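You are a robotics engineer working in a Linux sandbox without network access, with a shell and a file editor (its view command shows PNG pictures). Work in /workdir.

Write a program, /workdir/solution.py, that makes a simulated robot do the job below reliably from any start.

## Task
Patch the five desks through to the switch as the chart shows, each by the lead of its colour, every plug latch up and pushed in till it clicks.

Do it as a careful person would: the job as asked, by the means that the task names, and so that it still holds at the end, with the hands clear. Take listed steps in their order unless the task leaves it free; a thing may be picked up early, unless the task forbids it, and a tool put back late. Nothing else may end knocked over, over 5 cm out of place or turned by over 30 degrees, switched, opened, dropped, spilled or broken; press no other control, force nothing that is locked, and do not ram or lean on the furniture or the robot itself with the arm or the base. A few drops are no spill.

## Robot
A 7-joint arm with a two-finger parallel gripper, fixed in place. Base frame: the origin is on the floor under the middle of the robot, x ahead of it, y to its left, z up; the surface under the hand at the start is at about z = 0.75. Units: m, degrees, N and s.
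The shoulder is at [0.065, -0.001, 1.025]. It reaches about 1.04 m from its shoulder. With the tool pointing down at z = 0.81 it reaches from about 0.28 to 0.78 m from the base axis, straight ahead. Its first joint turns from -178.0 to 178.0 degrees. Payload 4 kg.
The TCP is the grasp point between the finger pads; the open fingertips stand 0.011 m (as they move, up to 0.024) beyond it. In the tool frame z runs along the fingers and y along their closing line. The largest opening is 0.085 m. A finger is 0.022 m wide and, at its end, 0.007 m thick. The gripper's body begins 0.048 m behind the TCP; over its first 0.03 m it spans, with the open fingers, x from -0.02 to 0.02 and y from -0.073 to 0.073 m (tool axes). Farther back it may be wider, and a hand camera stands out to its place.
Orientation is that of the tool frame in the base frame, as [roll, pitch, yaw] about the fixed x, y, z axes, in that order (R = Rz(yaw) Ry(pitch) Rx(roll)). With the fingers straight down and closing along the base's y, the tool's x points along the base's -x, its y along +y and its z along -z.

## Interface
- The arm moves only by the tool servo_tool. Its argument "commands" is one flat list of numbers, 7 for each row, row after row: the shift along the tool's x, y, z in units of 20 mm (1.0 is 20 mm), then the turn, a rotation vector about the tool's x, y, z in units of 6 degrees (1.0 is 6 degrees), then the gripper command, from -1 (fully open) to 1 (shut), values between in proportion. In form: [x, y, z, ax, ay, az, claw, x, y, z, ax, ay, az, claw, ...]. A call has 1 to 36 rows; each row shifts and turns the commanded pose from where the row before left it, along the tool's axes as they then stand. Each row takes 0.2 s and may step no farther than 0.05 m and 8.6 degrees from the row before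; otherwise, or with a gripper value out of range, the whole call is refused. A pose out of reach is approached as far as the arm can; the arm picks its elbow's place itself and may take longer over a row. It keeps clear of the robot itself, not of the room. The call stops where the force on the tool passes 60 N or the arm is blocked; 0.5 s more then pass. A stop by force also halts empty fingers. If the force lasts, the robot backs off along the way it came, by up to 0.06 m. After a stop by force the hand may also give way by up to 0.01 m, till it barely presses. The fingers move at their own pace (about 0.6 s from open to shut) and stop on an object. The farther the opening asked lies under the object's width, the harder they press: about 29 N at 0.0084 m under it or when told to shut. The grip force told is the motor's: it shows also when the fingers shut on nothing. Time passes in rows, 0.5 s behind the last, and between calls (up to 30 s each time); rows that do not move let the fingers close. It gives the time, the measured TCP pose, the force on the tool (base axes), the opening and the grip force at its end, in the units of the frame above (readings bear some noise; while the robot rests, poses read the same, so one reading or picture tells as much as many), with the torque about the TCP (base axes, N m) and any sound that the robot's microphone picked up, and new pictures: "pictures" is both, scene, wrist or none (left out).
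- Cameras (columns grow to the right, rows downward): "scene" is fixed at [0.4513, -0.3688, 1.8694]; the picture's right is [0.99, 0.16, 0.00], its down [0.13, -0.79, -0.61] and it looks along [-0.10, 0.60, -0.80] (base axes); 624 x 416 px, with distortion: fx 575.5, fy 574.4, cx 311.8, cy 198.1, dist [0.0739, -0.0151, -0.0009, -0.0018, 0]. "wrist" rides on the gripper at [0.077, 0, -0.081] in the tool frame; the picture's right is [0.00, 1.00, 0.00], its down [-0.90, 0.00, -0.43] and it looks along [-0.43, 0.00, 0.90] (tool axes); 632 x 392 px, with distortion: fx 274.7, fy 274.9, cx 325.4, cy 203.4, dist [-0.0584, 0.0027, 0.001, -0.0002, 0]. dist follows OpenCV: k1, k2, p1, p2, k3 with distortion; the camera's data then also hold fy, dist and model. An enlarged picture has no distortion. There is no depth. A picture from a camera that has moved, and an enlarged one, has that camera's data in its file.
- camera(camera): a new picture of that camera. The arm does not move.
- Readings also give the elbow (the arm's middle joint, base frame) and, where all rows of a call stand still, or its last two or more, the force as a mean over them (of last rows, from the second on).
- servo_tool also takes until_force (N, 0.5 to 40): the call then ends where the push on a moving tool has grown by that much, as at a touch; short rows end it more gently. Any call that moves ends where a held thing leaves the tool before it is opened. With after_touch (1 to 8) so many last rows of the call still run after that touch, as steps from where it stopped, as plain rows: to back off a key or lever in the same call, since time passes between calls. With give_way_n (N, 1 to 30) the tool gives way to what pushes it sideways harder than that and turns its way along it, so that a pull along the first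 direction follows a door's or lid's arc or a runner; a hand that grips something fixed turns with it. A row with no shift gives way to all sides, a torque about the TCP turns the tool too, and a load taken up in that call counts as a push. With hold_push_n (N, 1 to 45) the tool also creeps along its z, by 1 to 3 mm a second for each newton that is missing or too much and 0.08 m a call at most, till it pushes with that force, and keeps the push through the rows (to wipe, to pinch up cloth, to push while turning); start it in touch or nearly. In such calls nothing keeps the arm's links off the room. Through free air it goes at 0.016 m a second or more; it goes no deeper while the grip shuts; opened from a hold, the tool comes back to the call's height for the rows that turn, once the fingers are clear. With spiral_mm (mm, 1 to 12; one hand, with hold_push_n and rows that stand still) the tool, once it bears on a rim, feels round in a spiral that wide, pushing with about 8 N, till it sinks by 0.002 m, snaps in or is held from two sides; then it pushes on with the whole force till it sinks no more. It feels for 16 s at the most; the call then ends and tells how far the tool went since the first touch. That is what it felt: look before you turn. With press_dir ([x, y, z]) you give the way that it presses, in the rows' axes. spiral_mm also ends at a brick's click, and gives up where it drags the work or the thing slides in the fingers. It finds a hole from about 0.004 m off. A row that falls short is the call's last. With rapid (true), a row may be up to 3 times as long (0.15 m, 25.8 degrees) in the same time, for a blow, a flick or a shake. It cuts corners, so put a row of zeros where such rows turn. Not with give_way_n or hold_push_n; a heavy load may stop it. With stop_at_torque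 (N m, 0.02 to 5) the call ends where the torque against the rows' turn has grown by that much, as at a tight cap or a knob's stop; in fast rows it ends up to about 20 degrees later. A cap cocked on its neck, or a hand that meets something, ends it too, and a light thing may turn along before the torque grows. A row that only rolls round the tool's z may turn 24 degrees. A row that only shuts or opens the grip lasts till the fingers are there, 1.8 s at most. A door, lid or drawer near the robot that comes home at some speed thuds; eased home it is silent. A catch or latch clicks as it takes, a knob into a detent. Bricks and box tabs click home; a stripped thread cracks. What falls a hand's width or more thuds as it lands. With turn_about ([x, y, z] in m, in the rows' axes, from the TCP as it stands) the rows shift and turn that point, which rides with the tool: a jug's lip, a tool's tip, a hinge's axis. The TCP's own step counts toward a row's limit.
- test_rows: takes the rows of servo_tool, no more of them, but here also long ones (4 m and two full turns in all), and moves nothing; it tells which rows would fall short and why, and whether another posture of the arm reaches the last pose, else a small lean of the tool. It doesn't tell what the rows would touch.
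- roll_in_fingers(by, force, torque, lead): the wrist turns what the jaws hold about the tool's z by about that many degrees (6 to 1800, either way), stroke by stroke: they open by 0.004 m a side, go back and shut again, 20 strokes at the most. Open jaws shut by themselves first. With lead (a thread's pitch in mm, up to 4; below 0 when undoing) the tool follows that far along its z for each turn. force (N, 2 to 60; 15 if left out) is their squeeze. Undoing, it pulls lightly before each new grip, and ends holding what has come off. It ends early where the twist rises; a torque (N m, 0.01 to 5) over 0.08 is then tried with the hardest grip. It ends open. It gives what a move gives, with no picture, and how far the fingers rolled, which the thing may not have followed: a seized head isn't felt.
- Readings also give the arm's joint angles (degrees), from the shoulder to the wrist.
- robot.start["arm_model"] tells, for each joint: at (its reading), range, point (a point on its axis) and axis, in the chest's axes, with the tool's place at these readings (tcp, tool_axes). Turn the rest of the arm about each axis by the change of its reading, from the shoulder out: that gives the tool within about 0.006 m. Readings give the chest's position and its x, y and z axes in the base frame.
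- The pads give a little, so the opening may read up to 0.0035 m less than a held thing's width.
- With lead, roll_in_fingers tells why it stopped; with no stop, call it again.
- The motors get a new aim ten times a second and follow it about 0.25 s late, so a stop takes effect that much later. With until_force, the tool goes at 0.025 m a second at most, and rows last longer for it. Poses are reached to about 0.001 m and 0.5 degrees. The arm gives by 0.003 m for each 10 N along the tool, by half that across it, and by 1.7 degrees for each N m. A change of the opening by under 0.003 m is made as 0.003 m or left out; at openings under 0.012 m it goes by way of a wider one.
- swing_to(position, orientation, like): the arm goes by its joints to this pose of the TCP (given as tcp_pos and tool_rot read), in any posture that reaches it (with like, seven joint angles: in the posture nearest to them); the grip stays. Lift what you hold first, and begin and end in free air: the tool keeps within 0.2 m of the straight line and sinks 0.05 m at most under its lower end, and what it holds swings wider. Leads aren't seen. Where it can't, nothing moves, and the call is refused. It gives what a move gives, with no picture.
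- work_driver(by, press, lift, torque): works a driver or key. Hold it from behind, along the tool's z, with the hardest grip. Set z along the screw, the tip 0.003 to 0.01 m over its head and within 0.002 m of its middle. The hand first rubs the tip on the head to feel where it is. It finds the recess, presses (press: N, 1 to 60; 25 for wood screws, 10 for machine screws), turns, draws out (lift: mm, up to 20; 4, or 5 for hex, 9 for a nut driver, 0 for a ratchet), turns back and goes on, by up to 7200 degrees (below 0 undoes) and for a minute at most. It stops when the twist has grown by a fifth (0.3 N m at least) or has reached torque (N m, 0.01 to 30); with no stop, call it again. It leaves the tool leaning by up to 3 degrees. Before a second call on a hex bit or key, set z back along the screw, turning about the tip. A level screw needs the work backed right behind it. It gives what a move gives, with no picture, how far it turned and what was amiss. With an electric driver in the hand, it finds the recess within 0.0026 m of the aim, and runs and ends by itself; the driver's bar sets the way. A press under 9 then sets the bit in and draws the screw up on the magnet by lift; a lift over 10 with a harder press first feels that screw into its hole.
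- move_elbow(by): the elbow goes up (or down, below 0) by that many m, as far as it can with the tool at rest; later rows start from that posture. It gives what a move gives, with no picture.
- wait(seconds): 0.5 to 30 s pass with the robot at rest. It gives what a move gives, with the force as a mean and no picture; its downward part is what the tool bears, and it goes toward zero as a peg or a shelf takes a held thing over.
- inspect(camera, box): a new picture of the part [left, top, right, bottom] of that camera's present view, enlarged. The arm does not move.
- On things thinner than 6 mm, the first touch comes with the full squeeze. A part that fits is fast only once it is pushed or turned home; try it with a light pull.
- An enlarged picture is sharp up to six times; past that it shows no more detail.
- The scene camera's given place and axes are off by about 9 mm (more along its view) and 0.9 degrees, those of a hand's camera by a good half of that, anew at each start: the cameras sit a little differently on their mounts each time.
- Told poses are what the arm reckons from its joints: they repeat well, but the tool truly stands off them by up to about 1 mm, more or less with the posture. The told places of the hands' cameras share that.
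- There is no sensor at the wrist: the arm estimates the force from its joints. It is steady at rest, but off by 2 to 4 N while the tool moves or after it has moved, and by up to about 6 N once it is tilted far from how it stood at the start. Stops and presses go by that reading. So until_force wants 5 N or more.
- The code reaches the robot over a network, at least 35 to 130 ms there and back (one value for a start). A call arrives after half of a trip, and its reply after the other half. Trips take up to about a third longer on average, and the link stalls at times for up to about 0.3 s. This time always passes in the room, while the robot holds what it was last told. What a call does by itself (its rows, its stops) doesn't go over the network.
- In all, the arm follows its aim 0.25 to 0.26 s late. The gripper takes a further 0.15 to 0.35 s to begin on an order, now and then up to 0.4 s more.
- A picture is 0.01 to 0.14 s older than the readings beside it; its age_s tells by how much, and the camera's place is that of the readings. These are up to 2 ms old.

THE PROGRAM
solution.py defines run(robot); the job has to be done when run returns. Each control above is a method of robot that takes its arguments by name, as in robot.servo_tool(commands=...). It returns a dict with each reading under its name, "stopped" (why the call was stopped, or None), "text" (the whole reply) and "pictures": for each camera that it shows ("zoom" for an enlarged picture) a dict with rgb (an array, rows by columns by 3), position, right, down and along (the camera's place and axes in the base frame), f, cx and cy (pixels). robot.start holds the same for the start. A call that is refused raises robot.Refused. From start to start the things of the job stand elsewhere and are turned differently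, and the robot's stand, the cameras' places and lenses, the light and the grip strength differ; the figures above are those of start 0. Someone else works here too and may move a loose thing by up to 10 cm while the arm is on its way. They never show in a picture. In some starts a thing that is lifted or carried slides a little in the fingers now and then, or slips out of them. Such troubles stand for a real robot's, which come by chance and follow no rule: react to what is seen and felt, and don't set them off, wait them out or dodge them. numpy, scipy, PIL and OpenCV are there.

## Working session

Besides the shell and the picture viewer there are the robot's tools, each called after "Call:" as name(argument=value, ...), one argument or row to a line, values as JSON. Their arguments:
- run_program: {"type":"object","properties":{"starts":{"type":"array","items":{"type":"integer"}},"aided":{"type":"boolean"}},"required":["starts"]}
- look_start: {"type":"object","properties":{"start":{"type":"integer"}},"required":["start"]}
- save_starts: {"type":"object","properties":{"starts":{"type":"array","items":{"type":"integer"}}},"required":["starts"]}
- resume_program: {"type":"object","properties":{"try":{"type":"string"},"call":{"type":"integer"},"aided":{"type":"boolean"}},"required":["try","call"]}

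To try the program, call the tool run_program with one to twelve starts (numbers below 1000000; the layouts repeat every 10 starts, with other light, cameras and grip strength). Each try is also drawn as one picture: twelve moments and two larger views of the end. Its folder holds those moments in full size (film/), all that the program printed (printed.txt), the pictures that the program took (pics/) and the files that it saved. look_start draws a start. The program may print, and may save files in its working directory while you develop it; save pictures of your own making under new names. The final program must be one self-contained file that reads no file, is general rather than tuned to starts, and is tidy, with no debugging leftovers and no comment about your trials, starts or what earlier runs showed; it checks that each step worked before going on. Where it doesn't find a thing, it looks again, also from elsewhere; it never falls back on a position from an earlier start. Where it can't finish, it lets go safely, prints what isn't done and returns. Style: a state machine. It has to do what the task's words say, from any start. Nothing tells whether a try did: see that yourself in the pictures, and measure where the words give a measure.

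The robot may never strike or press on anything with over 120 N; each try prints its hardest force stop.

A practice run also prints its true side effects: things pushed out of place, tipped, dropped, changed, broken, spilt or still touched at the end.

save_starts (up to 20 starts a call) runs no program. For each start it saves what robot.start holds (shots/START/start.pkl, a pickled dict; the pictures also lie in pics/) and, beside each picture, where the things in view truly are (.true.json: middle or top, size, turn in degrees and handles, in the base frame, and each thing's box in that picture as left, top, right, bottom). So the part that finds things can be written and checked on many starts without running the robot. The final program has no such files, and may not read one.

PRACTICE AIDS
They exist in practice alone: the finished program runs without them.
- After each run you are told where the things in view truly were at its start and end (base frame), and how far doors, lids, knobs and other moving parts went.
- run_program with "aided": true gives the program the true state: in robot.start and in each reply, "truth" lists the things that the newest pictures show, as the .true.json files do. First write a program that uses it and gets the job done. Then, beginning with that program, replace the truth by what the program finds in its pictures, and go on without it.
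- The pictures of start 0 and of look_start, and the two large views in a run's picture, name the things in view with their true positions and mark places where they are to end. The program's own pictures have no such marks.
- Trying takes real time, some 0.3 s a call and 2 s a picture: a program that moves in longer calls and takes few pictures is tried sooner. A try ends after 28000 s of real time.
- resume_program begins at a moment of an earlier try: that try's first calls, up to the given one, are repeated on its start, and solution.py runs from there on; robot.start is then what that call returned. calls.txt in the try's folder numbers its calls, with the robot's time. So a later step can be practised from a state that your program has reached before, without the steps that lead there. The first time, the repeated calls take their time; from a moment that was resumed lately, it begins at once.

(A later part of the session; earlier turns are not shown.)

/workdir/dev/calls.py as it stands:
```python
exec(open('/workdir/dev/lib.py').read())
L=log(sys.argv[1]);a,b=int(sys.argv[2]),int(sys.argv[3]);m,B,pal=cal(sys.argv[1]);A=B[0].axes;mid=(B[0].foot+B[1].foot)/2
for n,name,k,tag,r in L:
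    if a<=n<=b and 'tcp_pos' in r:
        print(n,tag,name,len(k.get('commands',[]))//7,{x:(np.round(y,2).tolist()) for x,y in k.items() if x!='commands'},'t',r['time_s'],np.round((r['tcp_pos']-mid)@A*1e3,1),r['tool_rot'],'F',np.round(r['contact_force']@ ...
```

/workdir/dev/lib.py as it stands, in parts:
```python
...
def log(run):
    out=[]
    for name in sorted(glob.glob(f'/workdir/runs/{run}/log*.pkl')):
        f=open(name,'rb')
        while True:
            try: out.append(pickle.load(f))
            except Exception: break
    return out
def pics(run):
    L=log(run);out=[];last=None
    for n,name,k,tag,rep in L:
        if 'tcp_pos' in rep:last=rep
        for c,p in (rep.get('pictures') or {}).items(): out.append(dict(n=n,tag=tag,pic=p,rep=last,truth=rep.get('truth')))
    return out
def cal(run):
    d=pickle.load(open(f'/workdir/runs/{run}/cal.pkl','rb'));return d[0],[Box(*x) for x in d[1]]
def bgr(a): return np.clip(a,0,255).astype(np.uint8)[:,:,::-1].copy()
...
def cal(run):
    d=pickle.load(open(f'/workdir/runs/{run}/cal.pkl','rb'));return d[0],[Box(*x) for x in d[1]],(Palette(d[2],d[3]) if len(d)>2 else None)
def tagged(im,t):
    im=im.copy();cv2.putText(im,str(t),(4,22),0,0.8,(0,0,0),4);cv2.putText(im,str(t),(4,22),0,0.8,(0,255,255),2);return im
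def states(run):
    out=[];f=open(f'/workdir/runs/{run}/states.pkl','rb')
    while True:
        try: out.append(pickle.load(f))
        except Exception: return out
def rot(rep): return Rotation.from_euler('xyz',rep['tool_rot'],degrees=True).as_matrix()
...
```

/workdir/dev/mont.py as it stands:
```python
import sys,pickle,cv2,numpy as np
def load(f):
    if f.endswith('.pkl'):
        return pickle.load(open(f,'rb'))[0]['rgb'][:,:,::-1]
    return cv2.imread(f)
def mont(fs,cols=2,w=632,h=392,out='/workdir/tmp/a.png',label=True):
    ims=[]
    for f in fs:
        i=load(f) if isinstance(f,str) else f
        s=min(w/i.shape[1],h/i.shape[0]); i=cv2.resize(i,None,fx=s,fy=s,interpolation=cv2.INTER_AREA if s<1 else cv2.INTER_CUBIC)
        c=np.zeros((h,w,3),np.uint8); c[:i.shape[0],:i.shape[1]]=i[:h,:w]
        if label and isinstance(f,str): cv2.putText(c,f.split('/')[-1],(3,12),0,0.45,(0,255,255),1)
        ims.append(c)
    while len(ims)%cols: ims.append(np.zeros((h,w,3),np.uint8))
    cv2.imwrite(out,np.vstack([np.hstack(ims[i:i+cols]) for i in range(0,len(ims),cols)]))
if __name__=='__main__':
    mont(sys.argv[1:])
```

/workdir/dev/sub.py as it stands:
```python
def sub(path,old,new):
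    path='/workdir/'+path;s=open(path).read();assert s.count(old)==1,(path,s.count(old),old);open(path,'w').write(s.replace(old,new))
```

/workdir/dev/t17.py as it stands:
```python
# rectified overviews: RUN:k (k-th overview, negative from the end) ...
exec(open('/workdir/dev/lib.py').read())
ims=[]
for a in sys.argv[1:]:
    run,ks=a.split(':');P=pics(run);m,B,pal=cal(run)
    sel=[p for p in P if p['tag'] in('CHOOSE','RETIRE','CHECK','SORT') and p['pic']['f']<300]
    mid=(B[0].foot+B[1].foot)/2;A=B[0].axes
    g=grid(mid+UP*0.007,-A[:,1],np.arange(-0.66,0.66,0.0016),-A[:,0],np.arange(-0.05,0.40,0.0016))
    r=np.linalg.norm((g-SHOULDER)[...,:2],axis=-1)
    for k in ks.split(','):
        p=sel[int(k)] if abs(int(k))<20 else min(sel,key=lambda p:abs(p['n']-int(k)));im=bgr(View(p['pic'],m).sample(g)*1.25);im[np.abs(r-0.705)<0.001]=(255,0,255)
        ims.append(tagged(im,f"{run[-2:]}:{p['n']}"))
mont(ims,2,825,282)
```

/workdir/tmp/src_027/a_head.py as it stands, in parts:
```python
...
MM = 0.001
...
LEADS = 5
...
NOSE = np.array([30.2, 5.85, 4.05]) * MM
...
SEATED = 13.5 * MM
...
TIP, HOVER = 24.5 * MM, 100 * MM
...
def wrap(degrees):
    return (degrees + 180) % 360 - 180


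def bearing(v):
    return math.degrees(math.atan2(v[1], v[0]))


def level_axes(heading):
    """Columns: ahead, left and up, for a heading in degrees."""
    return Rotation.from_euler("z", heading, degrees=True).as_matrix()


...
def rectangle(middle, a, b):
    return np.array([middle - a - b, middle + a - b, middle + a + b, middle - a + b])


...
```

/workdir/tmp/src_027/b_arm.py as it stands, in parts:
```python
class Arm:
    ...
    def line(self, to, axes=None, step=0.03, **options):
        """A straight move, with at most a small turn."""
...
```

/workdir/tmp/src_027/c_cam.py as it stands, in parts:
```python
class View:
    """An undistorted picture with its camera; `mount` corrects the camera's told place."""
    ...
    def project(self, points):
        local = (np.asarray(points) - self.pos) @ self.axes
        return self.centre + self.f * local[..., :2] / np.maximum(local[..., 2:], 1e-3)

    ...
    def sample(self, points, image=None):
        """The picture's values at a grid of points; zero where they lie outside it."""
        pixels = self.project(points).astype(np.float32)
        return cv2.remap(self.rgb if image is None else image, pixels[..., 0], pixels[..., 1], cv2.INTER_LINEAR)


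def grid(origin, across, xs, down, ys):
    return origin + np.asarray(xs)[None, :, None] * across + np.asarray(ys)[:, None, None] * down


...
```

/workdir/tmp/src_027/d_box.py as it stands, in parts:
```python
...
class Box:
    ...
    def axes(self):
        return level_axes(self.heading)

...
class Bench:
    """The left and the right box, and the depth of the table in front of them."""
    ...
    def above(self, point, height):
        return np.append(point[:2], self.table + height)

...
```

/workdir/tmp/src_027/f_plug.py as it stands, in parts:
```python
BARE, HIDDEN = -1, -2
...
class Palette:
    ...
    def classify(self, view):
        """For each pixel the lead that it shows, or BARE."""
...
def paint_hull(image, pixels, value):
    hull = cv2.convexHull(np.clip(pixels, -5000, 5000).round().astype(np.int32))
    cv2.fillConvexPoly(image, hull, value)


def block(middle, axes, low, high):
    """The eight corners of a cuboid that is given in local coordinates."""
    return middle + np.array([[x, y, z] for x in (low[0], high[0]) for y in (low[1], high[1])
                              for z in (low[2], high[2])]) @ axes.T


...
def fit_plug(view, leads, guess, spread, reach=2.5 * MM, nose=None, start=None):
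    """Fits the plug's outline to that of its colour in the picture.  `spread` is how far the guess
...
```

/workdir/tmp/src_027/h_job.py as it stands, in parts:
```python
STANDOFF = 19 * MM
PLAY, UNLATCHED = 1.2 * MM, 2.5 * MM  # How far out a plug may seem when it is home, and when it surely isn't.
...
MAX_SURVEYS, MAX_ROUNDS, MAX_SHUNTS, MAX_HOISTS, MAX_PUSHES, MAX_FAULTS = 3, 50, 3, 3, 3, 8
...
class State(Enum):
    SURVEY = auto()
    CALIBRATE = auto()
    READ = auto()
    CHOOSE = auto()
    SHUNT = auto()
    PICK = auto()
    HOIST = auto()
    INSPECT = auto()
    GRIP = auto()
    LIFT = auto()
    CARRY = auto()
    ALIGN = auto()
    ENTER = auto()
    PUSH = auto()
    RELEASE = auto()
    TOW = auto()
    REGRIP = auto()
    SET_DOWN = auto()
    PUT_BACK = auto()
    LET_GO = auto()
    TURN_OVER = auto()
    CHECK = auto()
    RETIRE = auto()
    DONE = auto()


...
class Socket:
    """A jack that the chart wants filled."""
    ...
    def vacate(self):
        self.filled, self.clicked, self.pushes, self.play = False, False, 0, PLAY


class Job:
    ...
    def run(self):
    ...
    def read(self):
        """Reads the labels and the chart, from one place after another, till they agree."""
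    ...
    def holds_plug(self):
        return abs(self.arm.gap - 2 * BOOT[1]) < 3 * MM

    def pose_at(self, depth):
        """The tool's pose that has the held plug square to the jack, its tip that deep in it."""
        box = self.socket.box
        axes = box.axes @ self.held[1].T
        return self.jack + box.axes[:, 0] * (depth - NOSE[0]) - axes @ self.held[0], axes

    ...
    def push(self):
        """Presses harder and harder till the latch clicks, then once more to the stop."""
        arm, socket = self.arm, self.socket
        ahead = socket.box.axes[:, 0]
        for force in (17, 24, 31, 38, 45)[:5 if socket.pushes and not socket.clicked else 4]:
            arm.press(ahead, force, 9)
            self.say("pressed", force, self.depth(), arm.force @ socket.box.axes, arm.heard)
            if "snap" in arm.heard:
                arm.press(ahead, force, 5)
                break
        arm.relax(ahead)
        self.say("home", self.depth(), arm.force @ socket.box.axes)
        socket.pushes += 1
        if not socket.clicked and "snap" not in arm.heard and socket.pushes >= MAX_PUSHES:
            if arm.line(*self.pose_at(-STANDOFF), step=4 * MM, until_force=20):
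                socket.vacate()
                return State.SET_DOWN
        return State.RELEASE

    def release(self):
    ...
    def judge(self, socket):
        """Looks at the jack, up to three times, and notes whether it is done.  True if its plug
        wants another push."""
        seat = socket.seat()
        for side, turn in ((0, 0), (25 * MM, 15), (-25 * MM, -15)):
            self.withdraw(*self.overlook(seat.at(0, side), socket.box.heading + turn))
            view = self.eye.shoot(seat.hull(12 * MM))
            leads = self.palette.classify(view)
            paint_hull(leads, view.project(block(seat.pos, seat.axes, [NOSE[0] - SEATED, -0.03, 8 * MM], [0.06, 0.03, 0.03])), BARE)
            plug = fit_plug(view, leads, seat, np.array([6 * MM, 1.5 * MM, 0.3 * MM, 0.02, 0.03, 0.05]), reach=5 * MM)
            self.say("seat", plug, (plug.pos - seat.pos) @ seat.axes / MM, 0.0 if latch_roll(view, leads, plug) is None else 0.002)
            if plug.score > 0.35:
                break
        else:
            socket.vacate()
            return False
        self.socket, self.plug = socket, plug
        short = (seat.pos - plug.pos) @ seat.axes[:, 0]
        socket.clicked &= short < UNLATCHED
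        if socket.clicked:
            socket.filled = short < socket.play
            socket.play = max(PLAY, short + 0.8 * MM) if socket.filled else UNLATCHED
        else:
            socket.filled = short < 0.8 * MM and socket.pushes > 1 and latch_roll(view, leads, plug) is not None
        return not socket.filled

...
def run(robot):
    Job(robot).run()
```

View /workdir/tmp/a.png

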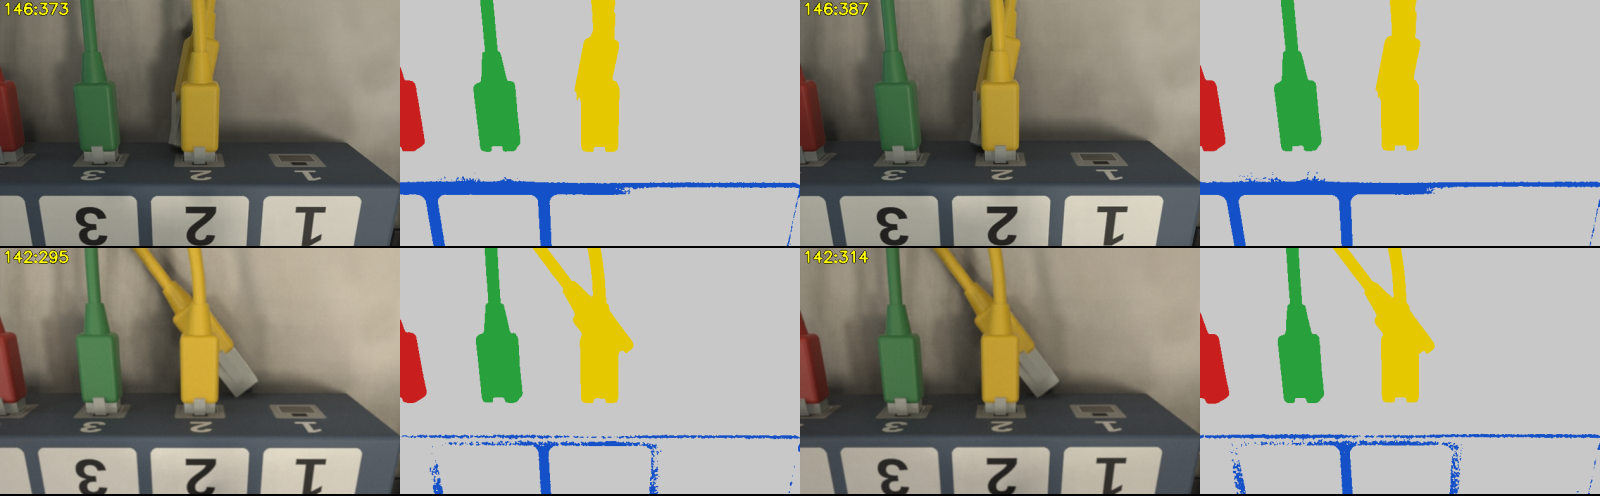

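```bash
cd /workdir && cat > dev/t34.py <<'E'
exec(open('/workdir/dev/lib.py').read())
import os
from multiprocessing import Pool
cv2.setNumThreads(1)
def one(run):
    P=pics(run);m,B,pal=cal(run);S=states(run);out=[]
    for p in P:
        if p['tag']!='RELEASE': continue
        st=[s for s in S if s[0]<p['n']][-1];l,b,k=[s for s in st[3] if s[4]][0][:3]
        seat=Socket(l,B[b],k,'').seat();view=View(p['pic'],m);r=[]
        for mode in (0,1):
            leads=pal.classify(view)
            paint_hull(leads, view.project(block(seat.pos, seat.axes, [NOSE[0] - SEATED, -0.03, 8 * MM], [0.06, 0.03, 0.03])), BARE)
            if mode: paint_hull(leads, view.project(block(seat.pos, seat.axes, [-0.07, -0.03, 0], [-4*MM, 0.03, 0])), LEADS)
            plug=fit_plug(view, leads, seat, np.array([6 * MM, 1.5 * MM, 0.3 * MM, 0.02, 0.03, 0.05]), reach=5 * MM)
            r+=[(plug.pos-seat.pos)@seat.axes[:,0]/MM,plug.score]
        out.append((run[-3:],p['n'],*r))
    return out
if __name__=='__main__':
    R=sum(Pool(2).map(one,[os.path.basename(r) for a in sys.argv[1:] for r in sorted(glob.glob(f'/workdir/runs/{a}*'))]),[])
    A=np.array([r[2:] for r in R]);g=A[:,1]>0.7
    print(len(A),A[g].mean(0),A[g].std(0),A[g].min(0),A[g].max(0),(A[g,2]-A[g,0]).std())
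    print('; '.join(f'{r[0]}:{r[1]} {r[2]:.1f} {r[3]:.2f} > {r[4]:.1f} {r[5]:.2f}' for r in R if r[3]<=0.7))
E
python3 dev/t34.py 027
```

```text
152 [-0.13  0.8  -0.02  0.52] [0.52 0.01 0.52 0.02] [-2.98  0.72 -2.62  0.45] [1.   0.82 1.22 0.56] 0.10351319685221742
142:295 -1.2 0.58 > 0.4 0.54; 142:314 -1.8 0.57 > 0.0 0.53; 146:373 -2.9 0.44 > -0.3 0.51; 146:387 -2.8 0.46 > -0.4 0.51; 146:402 -2.6 0.41 > -0.7 0.50; 146:417 -2.8 0.47 > -0.5 0.52; 146:432 -1.8 0.42 > -0.2 0.52; 146:447 -1.9 0.46 > -0.8 0.50; 146:462 -2.2 0.42 > -0.6 0.51; 146:477 -3.4 0.48 > -2.3 0.47; 146:492 -2.0 0.46 > -0.4 0.51; 146:507 -3.2 0.60 > -1.0 0.50; 146:522 -2.8 0.58 > -0.3 0.51; 146:552 -2.8 0.67 > -0.6 0.51; 146:567 -2.4 0.70 > -0.8 0.51; 146:582 -2.5 0.67 > -0.6 0.51; 146:597 -2.6 0.67 > -0.5 0.51; 146:627 -2.4 0.67 > -0.4 0.51; 146:657 -2.1 0.64 > -0.5 0.50; 146:687 -2.4 0.66 > -0.5 0.51; 146:702 -3.2 0.35 > -0.8 0.51; 146:717 -3.5 0.33 > -1.9 0.47; 146:719 -3.1 0.46 > -2.2 0.44; 146:734 -3.3 0.33 > -1.0 0.50; 146:736 -2.4 0.37 > -1.1 0.47; 146:751 -3.5 0.32 > -2.0 0.47; 146:753 -3.1 0.45 > -2.3 0.44; 146:768 -6.9 0.44 > -4.3 0.41; 146:783 -5.4 0.41 > -3.0 0.45; 146:798 -3.0 0.43 > -0.5 0.51; 146:813 -4.2 0.63 > -4.2 0.41; 146:828 -0.7 0.69 > -0.6 0.50
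```

```bash
cd /workdir && cat > tmp/e.py <<'E'
exec(open('dev/sub.py').read())
sub('src/h_job.py','''            plug = fit_plug(view, leads, seat, np.array([6 * MM,''','''            # Behind the boot's front half the table shows, and the lead's other plug may lie there.
            paint_hull(leads, view.project(block(seat.pos, seat.axes, [-0.07, -0.03, 0], [-4 * MM, 0.03, 0])), LEADS)
            plug = fit_plug(view, leads, seat, np.array([6 * MM,''')
sub('src/h_job.py','if plug.score > 0.35:','if plug.score > 0.26:')
sub('src/h_job.py','socket.clicked &= short < UNLATCHED','socket.clicked &= short < max(UNLATCHED, socket.play)')
sub('src/h_job.py','''        if not socket.clicked and "snap" not in arm.heard and socket.pushes >= MAX_PUSHES:
            if arm.line(*self.pose_at(-STANDOFF), step=4 * MM, until_force=20):
                socket.vacate()
                return State.SET_DOWN
        return State.RELEASE
''','''        return State.RELEASE if socket.clicked or "snap" in arm.heard or socket.pushes < MAX_PUSHES else State.TUG

    def tug(self):
        """A plug that gives no click either comes out again, or its latch holds after all."""
        if self.arm.line(*self.pose_at(-STANDOFF), step=4 * MM, until_force=20):
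            self.socket.vacate()
            return State.SET_DOWN
        self.socket.clicked, self.socket.play = True, math.inf
        return State.PUSH if self.holds_plug() else State.RELEASE
''')
sub('src/h_job.py','''    RELEASE = auto()
''','''    TUG = auto()
    RELEASE = auto()
''')
E
python3 tmp/e.py; python3 dev/t17.py 027_start145:141,169,193,224,242,268,563,586
```

```text
(no output)
```

View /workdir/tmp/a.png

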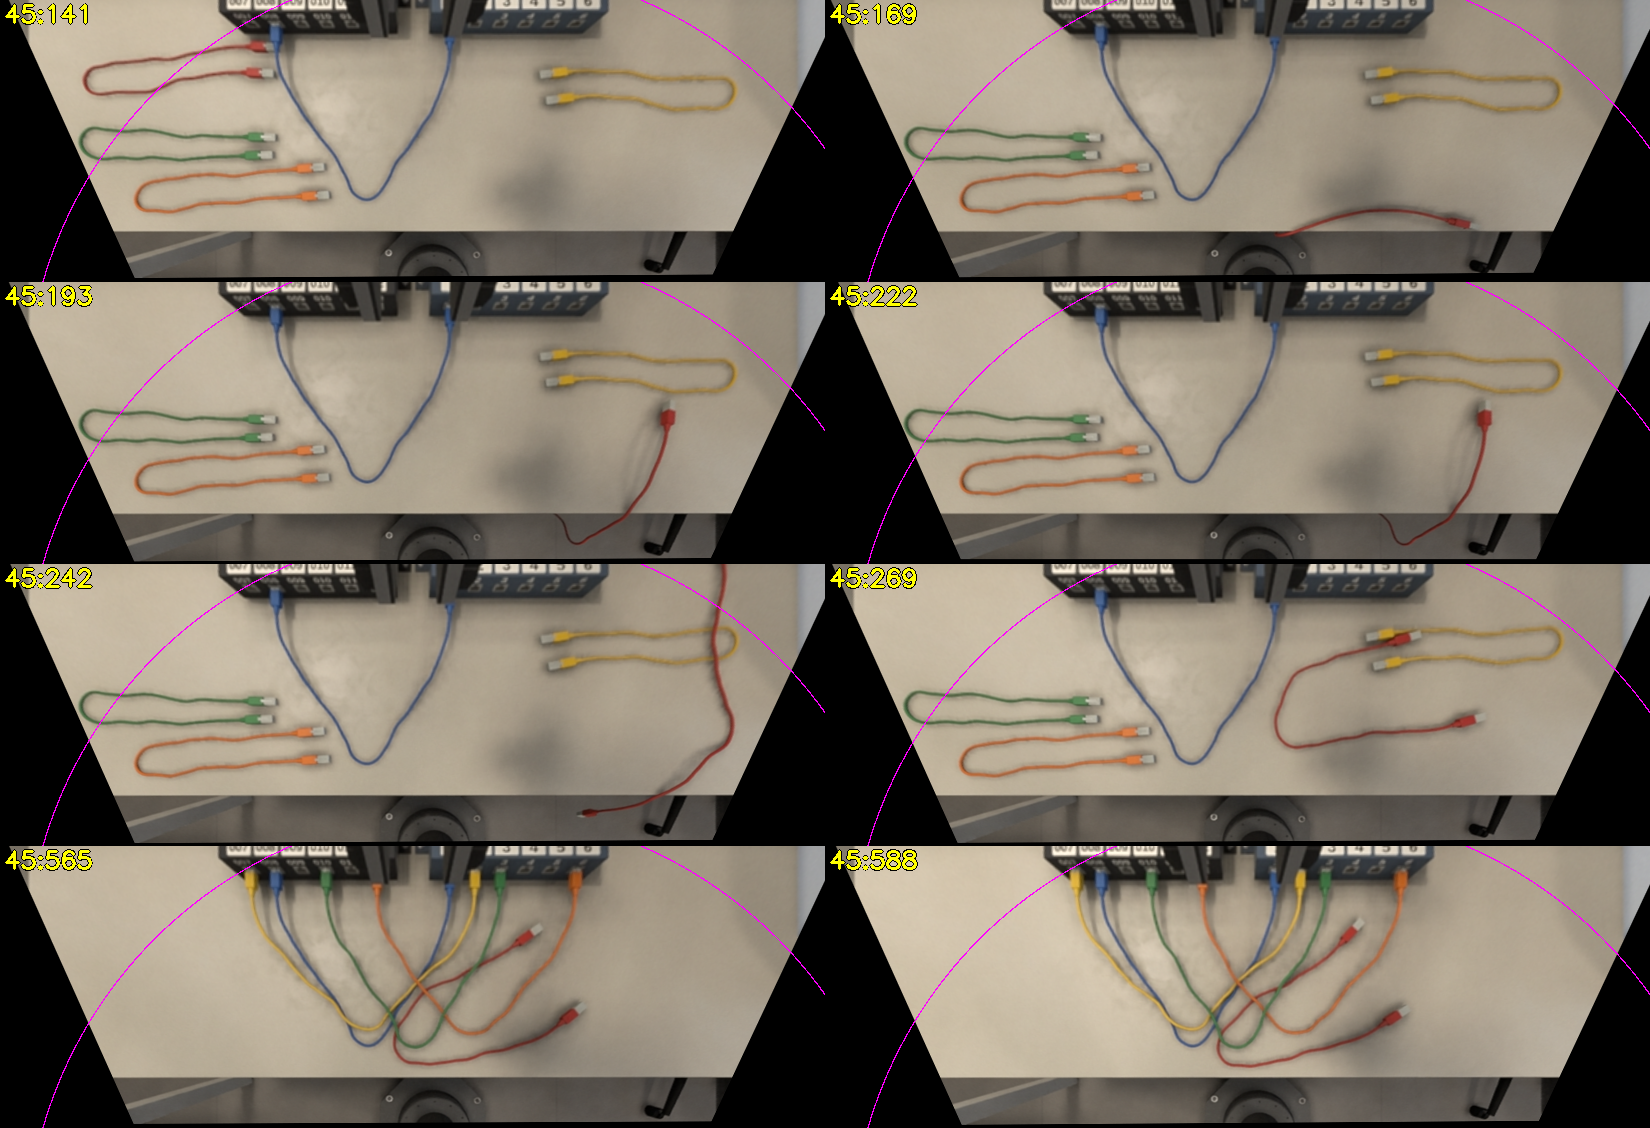

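```bash
cd /workdir && cat > dev/t35.py <<'E'
# hoist landings: planned vs true
exec(open('/workdir/dev/lib.py').read())
import os,re
for run in [os.path.basename(r) for a in sys.argv[1:] for r in sorted(glob.glob(f'/workdir/runs/{a}*'))]:
    t=open(f'/workdir/runs/{run}/notes.txt').read();Lg=log(run);m,B,pal=cal(run);b=Bench(B);S=states(run)
    for mm in re.finditer(r'\[(\d+)\] hoist \d+ (\d+) [\d.]+ \[(-?\d+), (-?\d+)\] (-?\d+)\n.*HOIST (\w+).*\n(?:.*(?:STOP|SHORT).*\n)?.*touched (\S+) shut (\S+) (\S+)',t):
        n,lean,x,y,h=map(int,mm.groups()[:5]);col=mm[6]
        end=[s[0] for s in S if s[0]>n][0]
        R=[r[4] for r in Lg if n<r[0]<=end and 'tcp_pos' in r[4]]
        head=f"{run[-3:]}:{n} l{lean} h{float(mm[7])*1e3:.0f} g{float(mm[8])*1e3:.1f} s{float(mm[9])*1e3:.0f}"
        if float(mm[8])<0.00184: print(head);continue
        T={}
        for r in [r for r in Lg if r[0]>end and r[4].get('truth')][:3]:
            for q in r[4]['truth']:
                if q['name']==col+' plug': T[tuple(np.round(q['centre'],2))]=q
        hd=wrap(bearing(rot(R[-1])[:,1])-90-b.heading)
        d=[((np.array(q['centre'])-b.middle)@b.axes)[:2]/MM-[x,y] for q in T.values()]
        print(head,f"({x},{y}) {h} hand{hd:.0f} end g{R[-2]['finger_gap']*1e3:.1f}:",' '.join(f"({e[0]:.0f},{e[1]:.0f} y{wrap(q['yaw']+90-b.heading-h):.0f})" for e,q in zip(d,T.values())))
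E
python3 dev/t35.py 027
```

```text
140:136 l0 h-1 g3.9 s-3 (-210,340) 90 hand163 end g3.6: (80,-19 y4) (-18,17 y2)
140:281 l0 h-1 g3.9 s-2 (-180,340) 75 hand-15 end g3.6: (-51,11 y12) (43,-2 y12)
140:363 l0 h-1 g3.9 s-2 (-180,340) 75 hand-15 end g3.9: (-56,13 y-2) (52,-12 y1)
141:157 l0 h-0 g3.9 s2 (-195,-220) -90 hand-140 end g3.9: (49,26 y-6) (-16,-16 y-12)
141:252 l21 h-0 g3.7 s3 (-165,-320) -90 hand-152 end g3.7: (85,7 y7) (48,-9 y7)
141:335 l17 h-0 g3.7 s1 (-180,-340) -75 hand15 end g3.7: (-87,-13 y-8) (-40,-22 y-9)
143:206 l16 h-0 g3.7 s0 (-120,-360) -90 hand-0 end g3.7: (-46,11 y-32) (-12,-13 y-27)
143:296 l7 h-0 g3.7 s-0 (-180,340) 75 hand165 end g3.7: (52,-5 y-2) (-21,14 y-2)
143:378 l0 h3 g0.0 s2
143:392 l0 h2 g2.1 s2 (-180,340) 75 hand-15 end g2.1: (-50,6 y16) (19,8 y20)
144:122 l14 h2 g2.7 s-2 (-120,320) 90 hand153 end g2.3: (72,-15 y5) (34,15 y-5)
144:207 l30 h3 g1.9 s-3 (-120,320) 90 hand-0 end g1.9: (-59,10 y5) (-23,15 y5)
144:291 l0 h-0 g4.2 s-3 (-165,-320) -90 hand-158 end g3.4: (43,4 y-4) (-65,-6 y-6)
144:377 l0 h3 g1.1 s-2
144:391 l0 h-0 g4.2 s-2 (-180,-340) -75 hand15 end g4.2: (-79,-5 y1) (45,12 y-2)
145:145 l30 h-1 g3.6 s-1 (-210,-340) -90 hand0 end g3.6: (-104,225 y-69) (-94,-17 y-103)
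145:244 l0 h-0 g4.0 s3 (-195,-340) -90 hand-147 end g4.0: (129,75 y-164) (-2,-28 y-164)
145:286 l4 h2 g1.3 s3
145:302 l0 h2 g1.6 s2
145:317 l0 h3 g0.0 s4
145:395 l0 h-0 g4.0 s-0 (-120,-380) -75 hand15 end g4.0: (-78,-4 y2) (34,7 y-4)
145:483 l23 h-1 g3.6 s-1 (-195,320) 90 hand168 end g3.6: (88,-5 y-7) (60,15 y-9)
146:119 l0 h3 g0.0 s0
146:133 l0 h-0 g3.9 s1 (-210,360) 90 hand168 end g2.3: (52,-5 y6) (-42,11 y2)
146:302 l0 h-0 g3.9 s1 (-150,340) 75 hand-6 end g3.9: (40,-414 y5) (114,-479 y-21)
146:321 l0 h4 g0.0 s16
146:336 l0 h4 g0.0 s15
147:151 l30 h-0 g3.6 s3 (-150,-220) -75 hand15 end g3.6: (-161,-3 y-35) (-72,-36 y-17)
147:235 l0 h-0 g4.0 s2 (-135,-340) -105 hand-139 end g1.2: (54,5 y14) (-10,-14 y7)
147:323 l0 h-0 g4.0 s0 (-150,-340) -90 hand-136 end g4.0: (56,11 y-6) (-64,-12 y-14)
147:410 l29 h-0 g3.6 s0 (-150,-340) -75 hand15 end g3.6: (-81,-21 y-12) (-36,-18 y-10)
148:210 l0 h2 g1.6 s0
148:224 l0 h3 g2.9 s0 (-150,260) 90 hand-0 end g2.9: (-65,-12 y13) (29,14 y11)
148:306 l0 h-0 g4.0 s-0 (-150,-340) -90 hand-148 end g4.0: (63,10 y-5) (-44,-15 y-8)
148:392 l0 h-0 g4.0 s-1 (-150,-340) -75 hand15 end g4.0: (-71,-5 y2) (31,5 y-2)
149:188 l23 h-0 g3.7 s1 (-150,280) 90 hand161 end g3.7: (69,-9 y-20) (43,19 y-21)
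149:273 l0 h3 g1.7 s3
149:376 l10 h1 g2.0 s1 (-150,-340) -75 hand15 end g2.0: (-74,-11 y-2) (-30,-24 y-4)
150:133 l0 h-1 g4.0 s4 (-195,340) 90 hand164 end g4.0: (49,-2 y4) (-61,7 y5)
150:270 l0 h2 g2.3 s7 (-180,340) 75 hand-15 end g2.0: (-67,5 y13) (6,17 y14)
150:355 l0 h2 g2.0 s3 (-180,340) 75 hand-15 end g2.0: (-49,15 y-0) (47,-6 y-0)
155:140 l30 h-0 g3.6 s-1 (-195,-320) -90 hand-0 end g3.6: (-131,26 y-31) (-73,-16 y-21)
155:242 l15 h-0 g3.6 s1 (-195,-320) -90 hand0 end g3.6: (-90,4 y-9) (-36,-16 y-6)
155:324 l0 h-0 g4.0 s1 (-150,-300) -90 hand-143 end g4.0: (41,10 y8) (-55,-14 y1)
155:406 l0 h-0 g4.0 s-2 (-150,-340) -75 hand15 end g4.0: (-80,-7 y-0) (37,4 y-2)
```

```bash
cd /workdir && cat > dev/t36.py <<'E'
# pinch pictures rectified, with the fingertips' landing
exec(open('/workdir/dev/lib.py').read())
ims=[]
for a in sys.argv[2:]:
    run,k=a.split(':');run=sys.argv[1]+'_start'+run;k=int(k);P=pics(run);m,B,pal=cal(run);b=Bench(B);Lg=log(run)
    p=[p for p in P if p['n']>k][0];v=View(p['pic'],m)
    r=min([r[4] for r in Lg if p['n']<r[0]<p['n']+6 and 'tcp_pos' in r[4] and r[4]['finger_gap']>0.012],key=lambda r:r['tcp_pos'][2])
    R=rot(r);tip=np.array(r['tcp_pos'])+R[:,2]*TIP;A=level_axes(bearing(R[:,1])-90);s=np.arange(-70,70,0.5)*MM
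    im=bgr(v.sample(grid(b.above(tip,0.0023),A[:,1],s,A[:,0],s[40:-40]))*1.2);g=r['finger_gap']*1e3
    for sg in(1,-1):cv2.rectangle(im,(int(140+sg*g),78),(int(140+sg*(g+14)),122),(0,0,0))
    ims.append(tagged(im,a))
mont(ims,5,280,200)
E
python3 dev/t36.py 027 143:378 143:392 144:377 144:391 145:286 145:317 146:119 146:133 148:210 149:273 150:270 146:321 144:207 144:122 140:281
```

```text
(no output)
```

View /workdir/tmp/a.png

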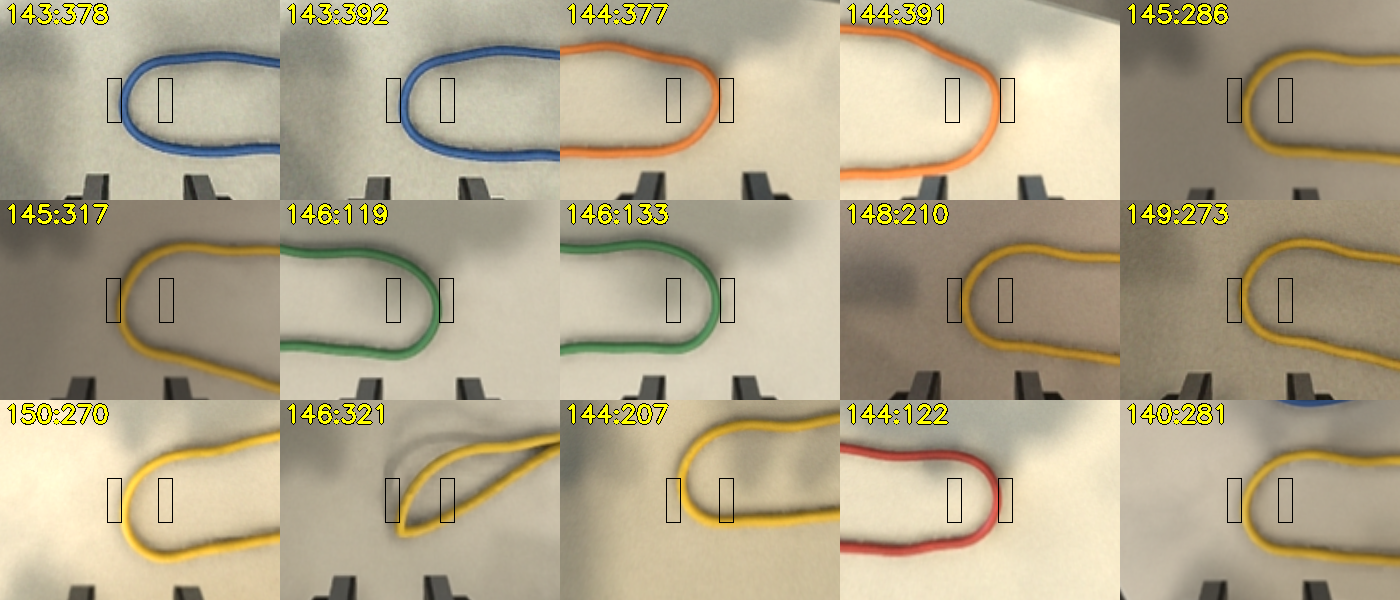

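```bash
cd /workdir && python3 dev/calls.py 027_start146 302 320 | cut -c1-170; grep -h "SHORT" -B3 runs/027_start*/notes.txt | grep -A1 "shut.* .*0.00[34]" | grep SHORT | cut -c1-200; python3 dev/t17.py 027_start146:298,319 027_start142:270,319,345,389 027_start149:271,298
```

```text
303 HOIST servo_tool 13 {} t 735.2 [ -78.  -352.2  100.1] [180.0, -0.1, -140.8] F [1.8 0.5 1.3] T [-0.25, 0.02, -0.13] gap 0.0221 0.1 q [-10.5, 57.9, -50.4, 68.6, -136.7,
305 HOIST servo_tool 1 {} t 736.7 [ -78.  -351.9  100.2] [180.0, -0.1, -140.8] F [1.6 0.5 1.3] T [-0.25, 0.01, -0.13] gap 0.0187 0.0 q [-10.5, 57.9, -50.4, 68.6, -136.7, 
306 HOIST servo_tool 1 {} t 737.6 [ -76.9 -350.2  100.2] [180.0, -0.1, -140.7] F [0.8 0.1 1.4] T [-0.11, -0.05, -0.08] gap 0.0187 0.0 q [-10.3, 57.9, -50.4, 68.7, -136.7,
307 HOIST servo_tool 3 {} t 738.8 [ -77.3 -349.8   64.4] [180.0, -0.1, -140.8] F [-0.6 -0.4  0.9] T [0.16, 0.03, -0.09] gap 0.0187 0.0 q [-10.2, 60.4, -49.0, 70.7, -135.0
308 HOIST servo_tool 14 {'until_force': 7} t 742.1 [ -77.4 -350.3   24.4] [180.0, -0.1, -140.8] F [0.4 0.3 2.4] T [-0.25, 0.1, -0.25] gap 0.0187 0.1 q [-9.8, 63.4, -47.4,
309 HOIST servo_tool 1 {} t 743.0 [ -77.2 -350.3   24.4] [180.0, -0.1, -140.8] F [0.8 0.1 1.7] T [-0.24, 0.09, -0.25] gap 0.0187 0.1 q [-9.8, 63.4, -47.4, 72.2, -133.0, -
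310 HOIST servo_tool 1 {} t 744.6 [ -77.1 -350.3   24.5] [180.0, -0.1, -141.3] F [-0.   0.6  0.7] T [-0.18, -0.04, -0.24] gap 0.0039 29.1 q [-9.8, 63.4, -47.3, 72.1, -133
311 HOIST servo_tool 7 {'until_force': 9} t 749.6 [ -80.5 -333.8  120.6] [180.0, -0.1, -141.3] F [-0.1 -0.6 -0.1] T [0.09, 0.01, -0.23] gap 0.0039 28.5 q [-10.2, 55.3, -5
312 HOIST servo_tool 11 {'until_force': 9} t 757.2 [ -70.6 -234.5  250.1] [-180.0, 0.2, -140.9] F [ 0.9 -0.8 -1. ] T [0.05, 0.1, -0.17] gap 0.0039 28.8 q [-3.4, 43.9, -55
313 HOIST servo_tool 11 {'until_force': 9} t 761.2 [ -65.3 -182.6  300.8] [-179.8, 0.1, -141.0] F [ 0.8 -0.1 -2. ] T [-0.17, 0.01, -0.14] gap 0.0039 28.3 q [2.3, 40.5, -5
314 HOIST servo_tool 10 {} t 763.8 [ -78.6 -351.7   98.6] [180.0, -0.1, -140.9] F [0.5 1.8 1. ] T [-0.35, -0.13, -0.13] gap 0.0039 29.1 q [-10.5, 57.8, -50.0, 69.0, -136.
315 HOIST servo_tool 25 {'until_force': 6.0} t 768.4 [ -78.  -352.7   29.8] [180.0, 0.0, -140.9] F [ 0.  -1.6  1.8] T [-0.02, 0.08, -0.12] gap 0.0039 29.0 q [-10.1, 62.9,
316 HOIST servo_tool 1 {} t 769.6 [ -77.8 -351.9   29.6] [180.0, 0.0, -140.9] F [ 1.5 -1.2  0.3] T [-0.16, 0.22, -0.17] gap 0.02 0.0 q [-10.0, 62.9, -47.3, 72.0, -133.5, 
317 CHOOSE servo_tool 5 {'until_force': 11} t 774.7 [ -78.5 -352.2  129.8] [180.0, 0.0, -140.9] F [1.5 0.6 1.1] T [-0.18, 0.12, -0.24] gap 0.02 0.1 q [-10.6, 55.8, -51.1,
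318 CHOOSE servo_tool 13 {'until_force': 11} t 792.7 [-166.5   -0.4  349.9] [179.8, -5.9, -135.2] F [-0.4 -0.6  0.5] T [0.07, 0.05, -0.16] gap 0.02 0.0 q [11.2, 27.8, -62
```

View /workdir/tmp/a.png

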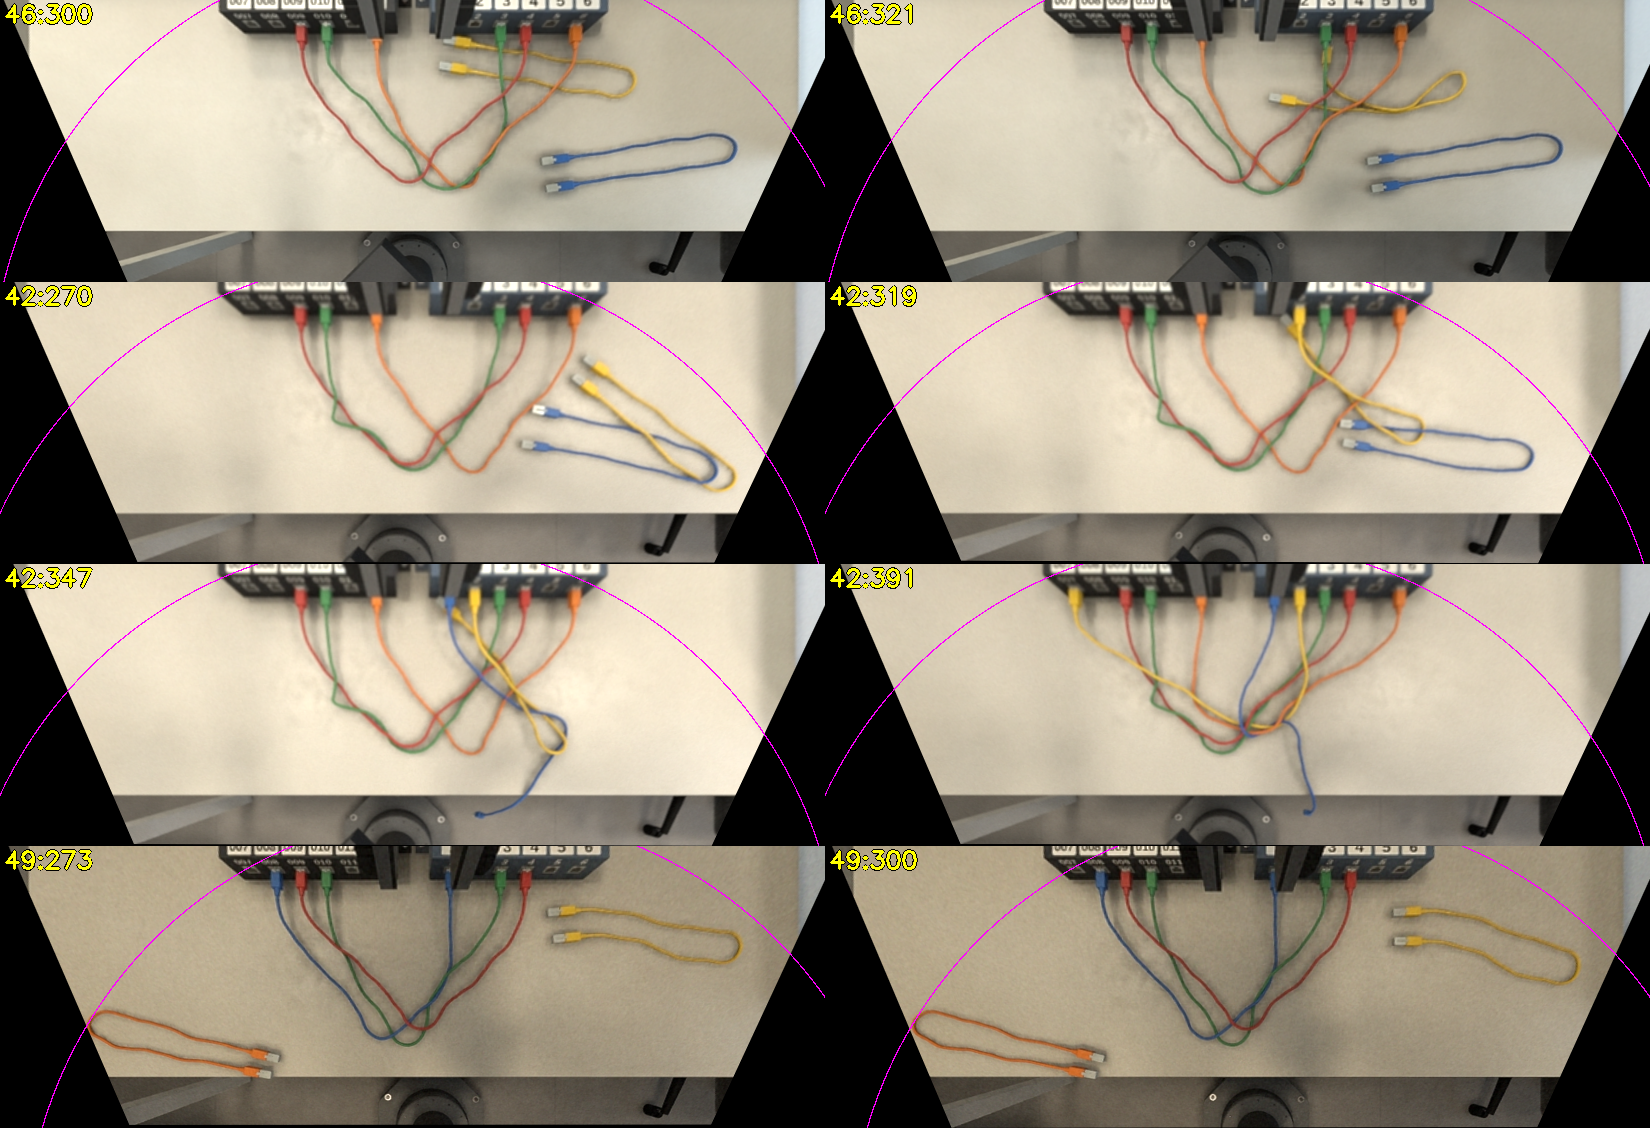

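```bash
cd /workdir && python3 dev/t17.py 027_start141:0,37 027_start142:0,52 027_start146:0,91 027_start148:0,74; for s in 141 142 146 148; do grep -m5 "order" runs/027_start$s/notes.txt | sed 's/set()/-/g' | cut -c1-170; done
```

```text
    [26] order 3 2 0 1 4 [14.2, 25.7, 7.5, 10.3, 2.1] [14.2, 25.7, 8.1, 26.3, 13.2] [(0, -), (1, {0}), (2, {3}), (3, {2}), (4, -)]
    [39] order 3 0 1 2 4 [14.2, 7.1, 9.2, 29.2, 0.0] [14.2, 7.1, 9.2, 29.2, 0.0] [(0, -), (1, {0}), (2, {3}), (3, {2}), (4, -)]
    [64] order 3 2 0 1 4 [15.5, 25.6, 7.4, 10.6, 1.5] [15.5, 25.6, 8.4, 26.1, 1.5] [(0, -), (1, {0}), (2, {3}), (3, {2}), (4, -)]
    [77] order 3 0 1 2 4 [15.5, 3.8, 9.9, 29.0, 1.5] [15.5, 3.8, 9.9, 29.0, 1.5] [(0, -), (1, {0}), (2, {3}), (3, {2}), (4, -)]
    [104] order 2 3 0 1 4 [14.0, 24.4, 4.1, 14.9, 1.5] [14.0, 24.4, 4.1, 14.9, 1.5] [(0, -), (1, {0}), (2, {3}), (3, {2}), (4, -)]
    [26] order 4 2 3 1 0 [0.0, 16.3, 22.3, 33.0, 30.2] [0.0, 16.3, 22.3, 33.0, 42.8] [(0, {1}), (1, {0}), (2, {3}), (3, {2}), (4, -)]
    [39] order 4 2 3 0 1 [0.0, 16.1, 22.1, 15.2, 24.3] [0.0, 16.1, 22.1, 15.2, 29.0] [(0, {1}), (1, {0}), (2, {3}), (3, {2}), (4, -)]
    [54] order 4 2 3 0 1 [0.0, 16.6, 22.6, 14.5, 17.4] [0.0, 16.6, 22.6, 14.5, 17.4] [(0, {1}), (1, {0}), (2, {3}), (3, {2}), (4, -)]
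    [82] order 4 2 3 0 1 [2.5, 16.8, 24.9, 14.1, 17.2] [2.5, 16.8, 24.9, 14.1, 17.2] [(0, {1}), (1, {0}), (2, {3}), (3, {2, 4}), (4, -)]
    [113] order 2 3 0 1 [16.7, 22.7, 14.0, 14.0] [16.7, 22.7, 14.0, 14.0] [(0, {1}), (1, {0}), (2, {3}), (3, {2}), (4, -)]
    [28] order 4 2 0 3 1 [15.3, 2.6, 13.1, 18.5, 2.1] [15.3, 29.5, 13.1, 32.1, 10.9] [(0, -), (1, -), (2, -), (3, -), (4, {3})]
    [41] order 4 2 0 3 1 [15.1, 2.6, 13.1, 18.4, 0.0] [15.1, 29.5, 13.1, 32.1, 0.0] [(0, -), (1, -), (2, -), (3, -), (4, {3})]
    [54] order 4 2 0 3 1 [15.2, 3.1, 13.1, 18.6, 0.0] [15.2, 6.0, 13.1, 32.0, 0.0] [(0, -), (1, -), (2, -), (3, -), (4, {3})]
    [67] order 4 2 0 3 1 [14.9, 3.1, 13.1, 14.9, 0.0] [14.9, 6.0, 13.1, 14.9, 0.0] [(0, -), (1, -), (2, -), (3, -), (4, {3})]
    [80] order 4 2 0 3 1 [15.0, 4.6, 13.1, 15.0, 0.0] [15.0, 6.0, 13.1, 15.0, 0.0] [(0, -), (1, -), (2, -), (3, -), (4, {3})]
    [24] order 3 2 0 1 4 [14.0, 25.0, 3.4, 2.5, 1.8] [14.0, 25.0, 22.3, 17.2, 14.3] [(0, -), (1, -), (2, {3}), (3, {2}), (4, -)]
    [37] order 3 2 0 1 4 [14.0, 25.0, 3.3, 2.5, 0.0] [14.0, 25.0, 22.3, 17.2, 0.0] [(0, -), (1, -), (2, {3}), (3, {2}), (4, -)]
    [50] order 3 2 0 1 4 [14.0, 25.0, 3.3, 0.0, 0.0] [14.0, 25.0, 22.3, 0.0, 0.0] [(0, -), (1, -), (2, {3}), (3, {2}), (4, -)]
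    [63] order 3 2 0 1 4 [14.0, 25.0, 3.8, 0.0, 0.0] [14.0, 25.0, 6.0, 0.0, 0.0] [(0, -), (1, -), (2, {3}), (3, {2}), (4, -)]
    [76] order 3 2 0 1 4 [14.0, 25.0, 0.0, 0.0, 0.0] [14.0, 25.0, 0.0, 0.0, 0.0] [(0, -), (1, -), (2, {3}), (3, {2}), (4, -)]
```

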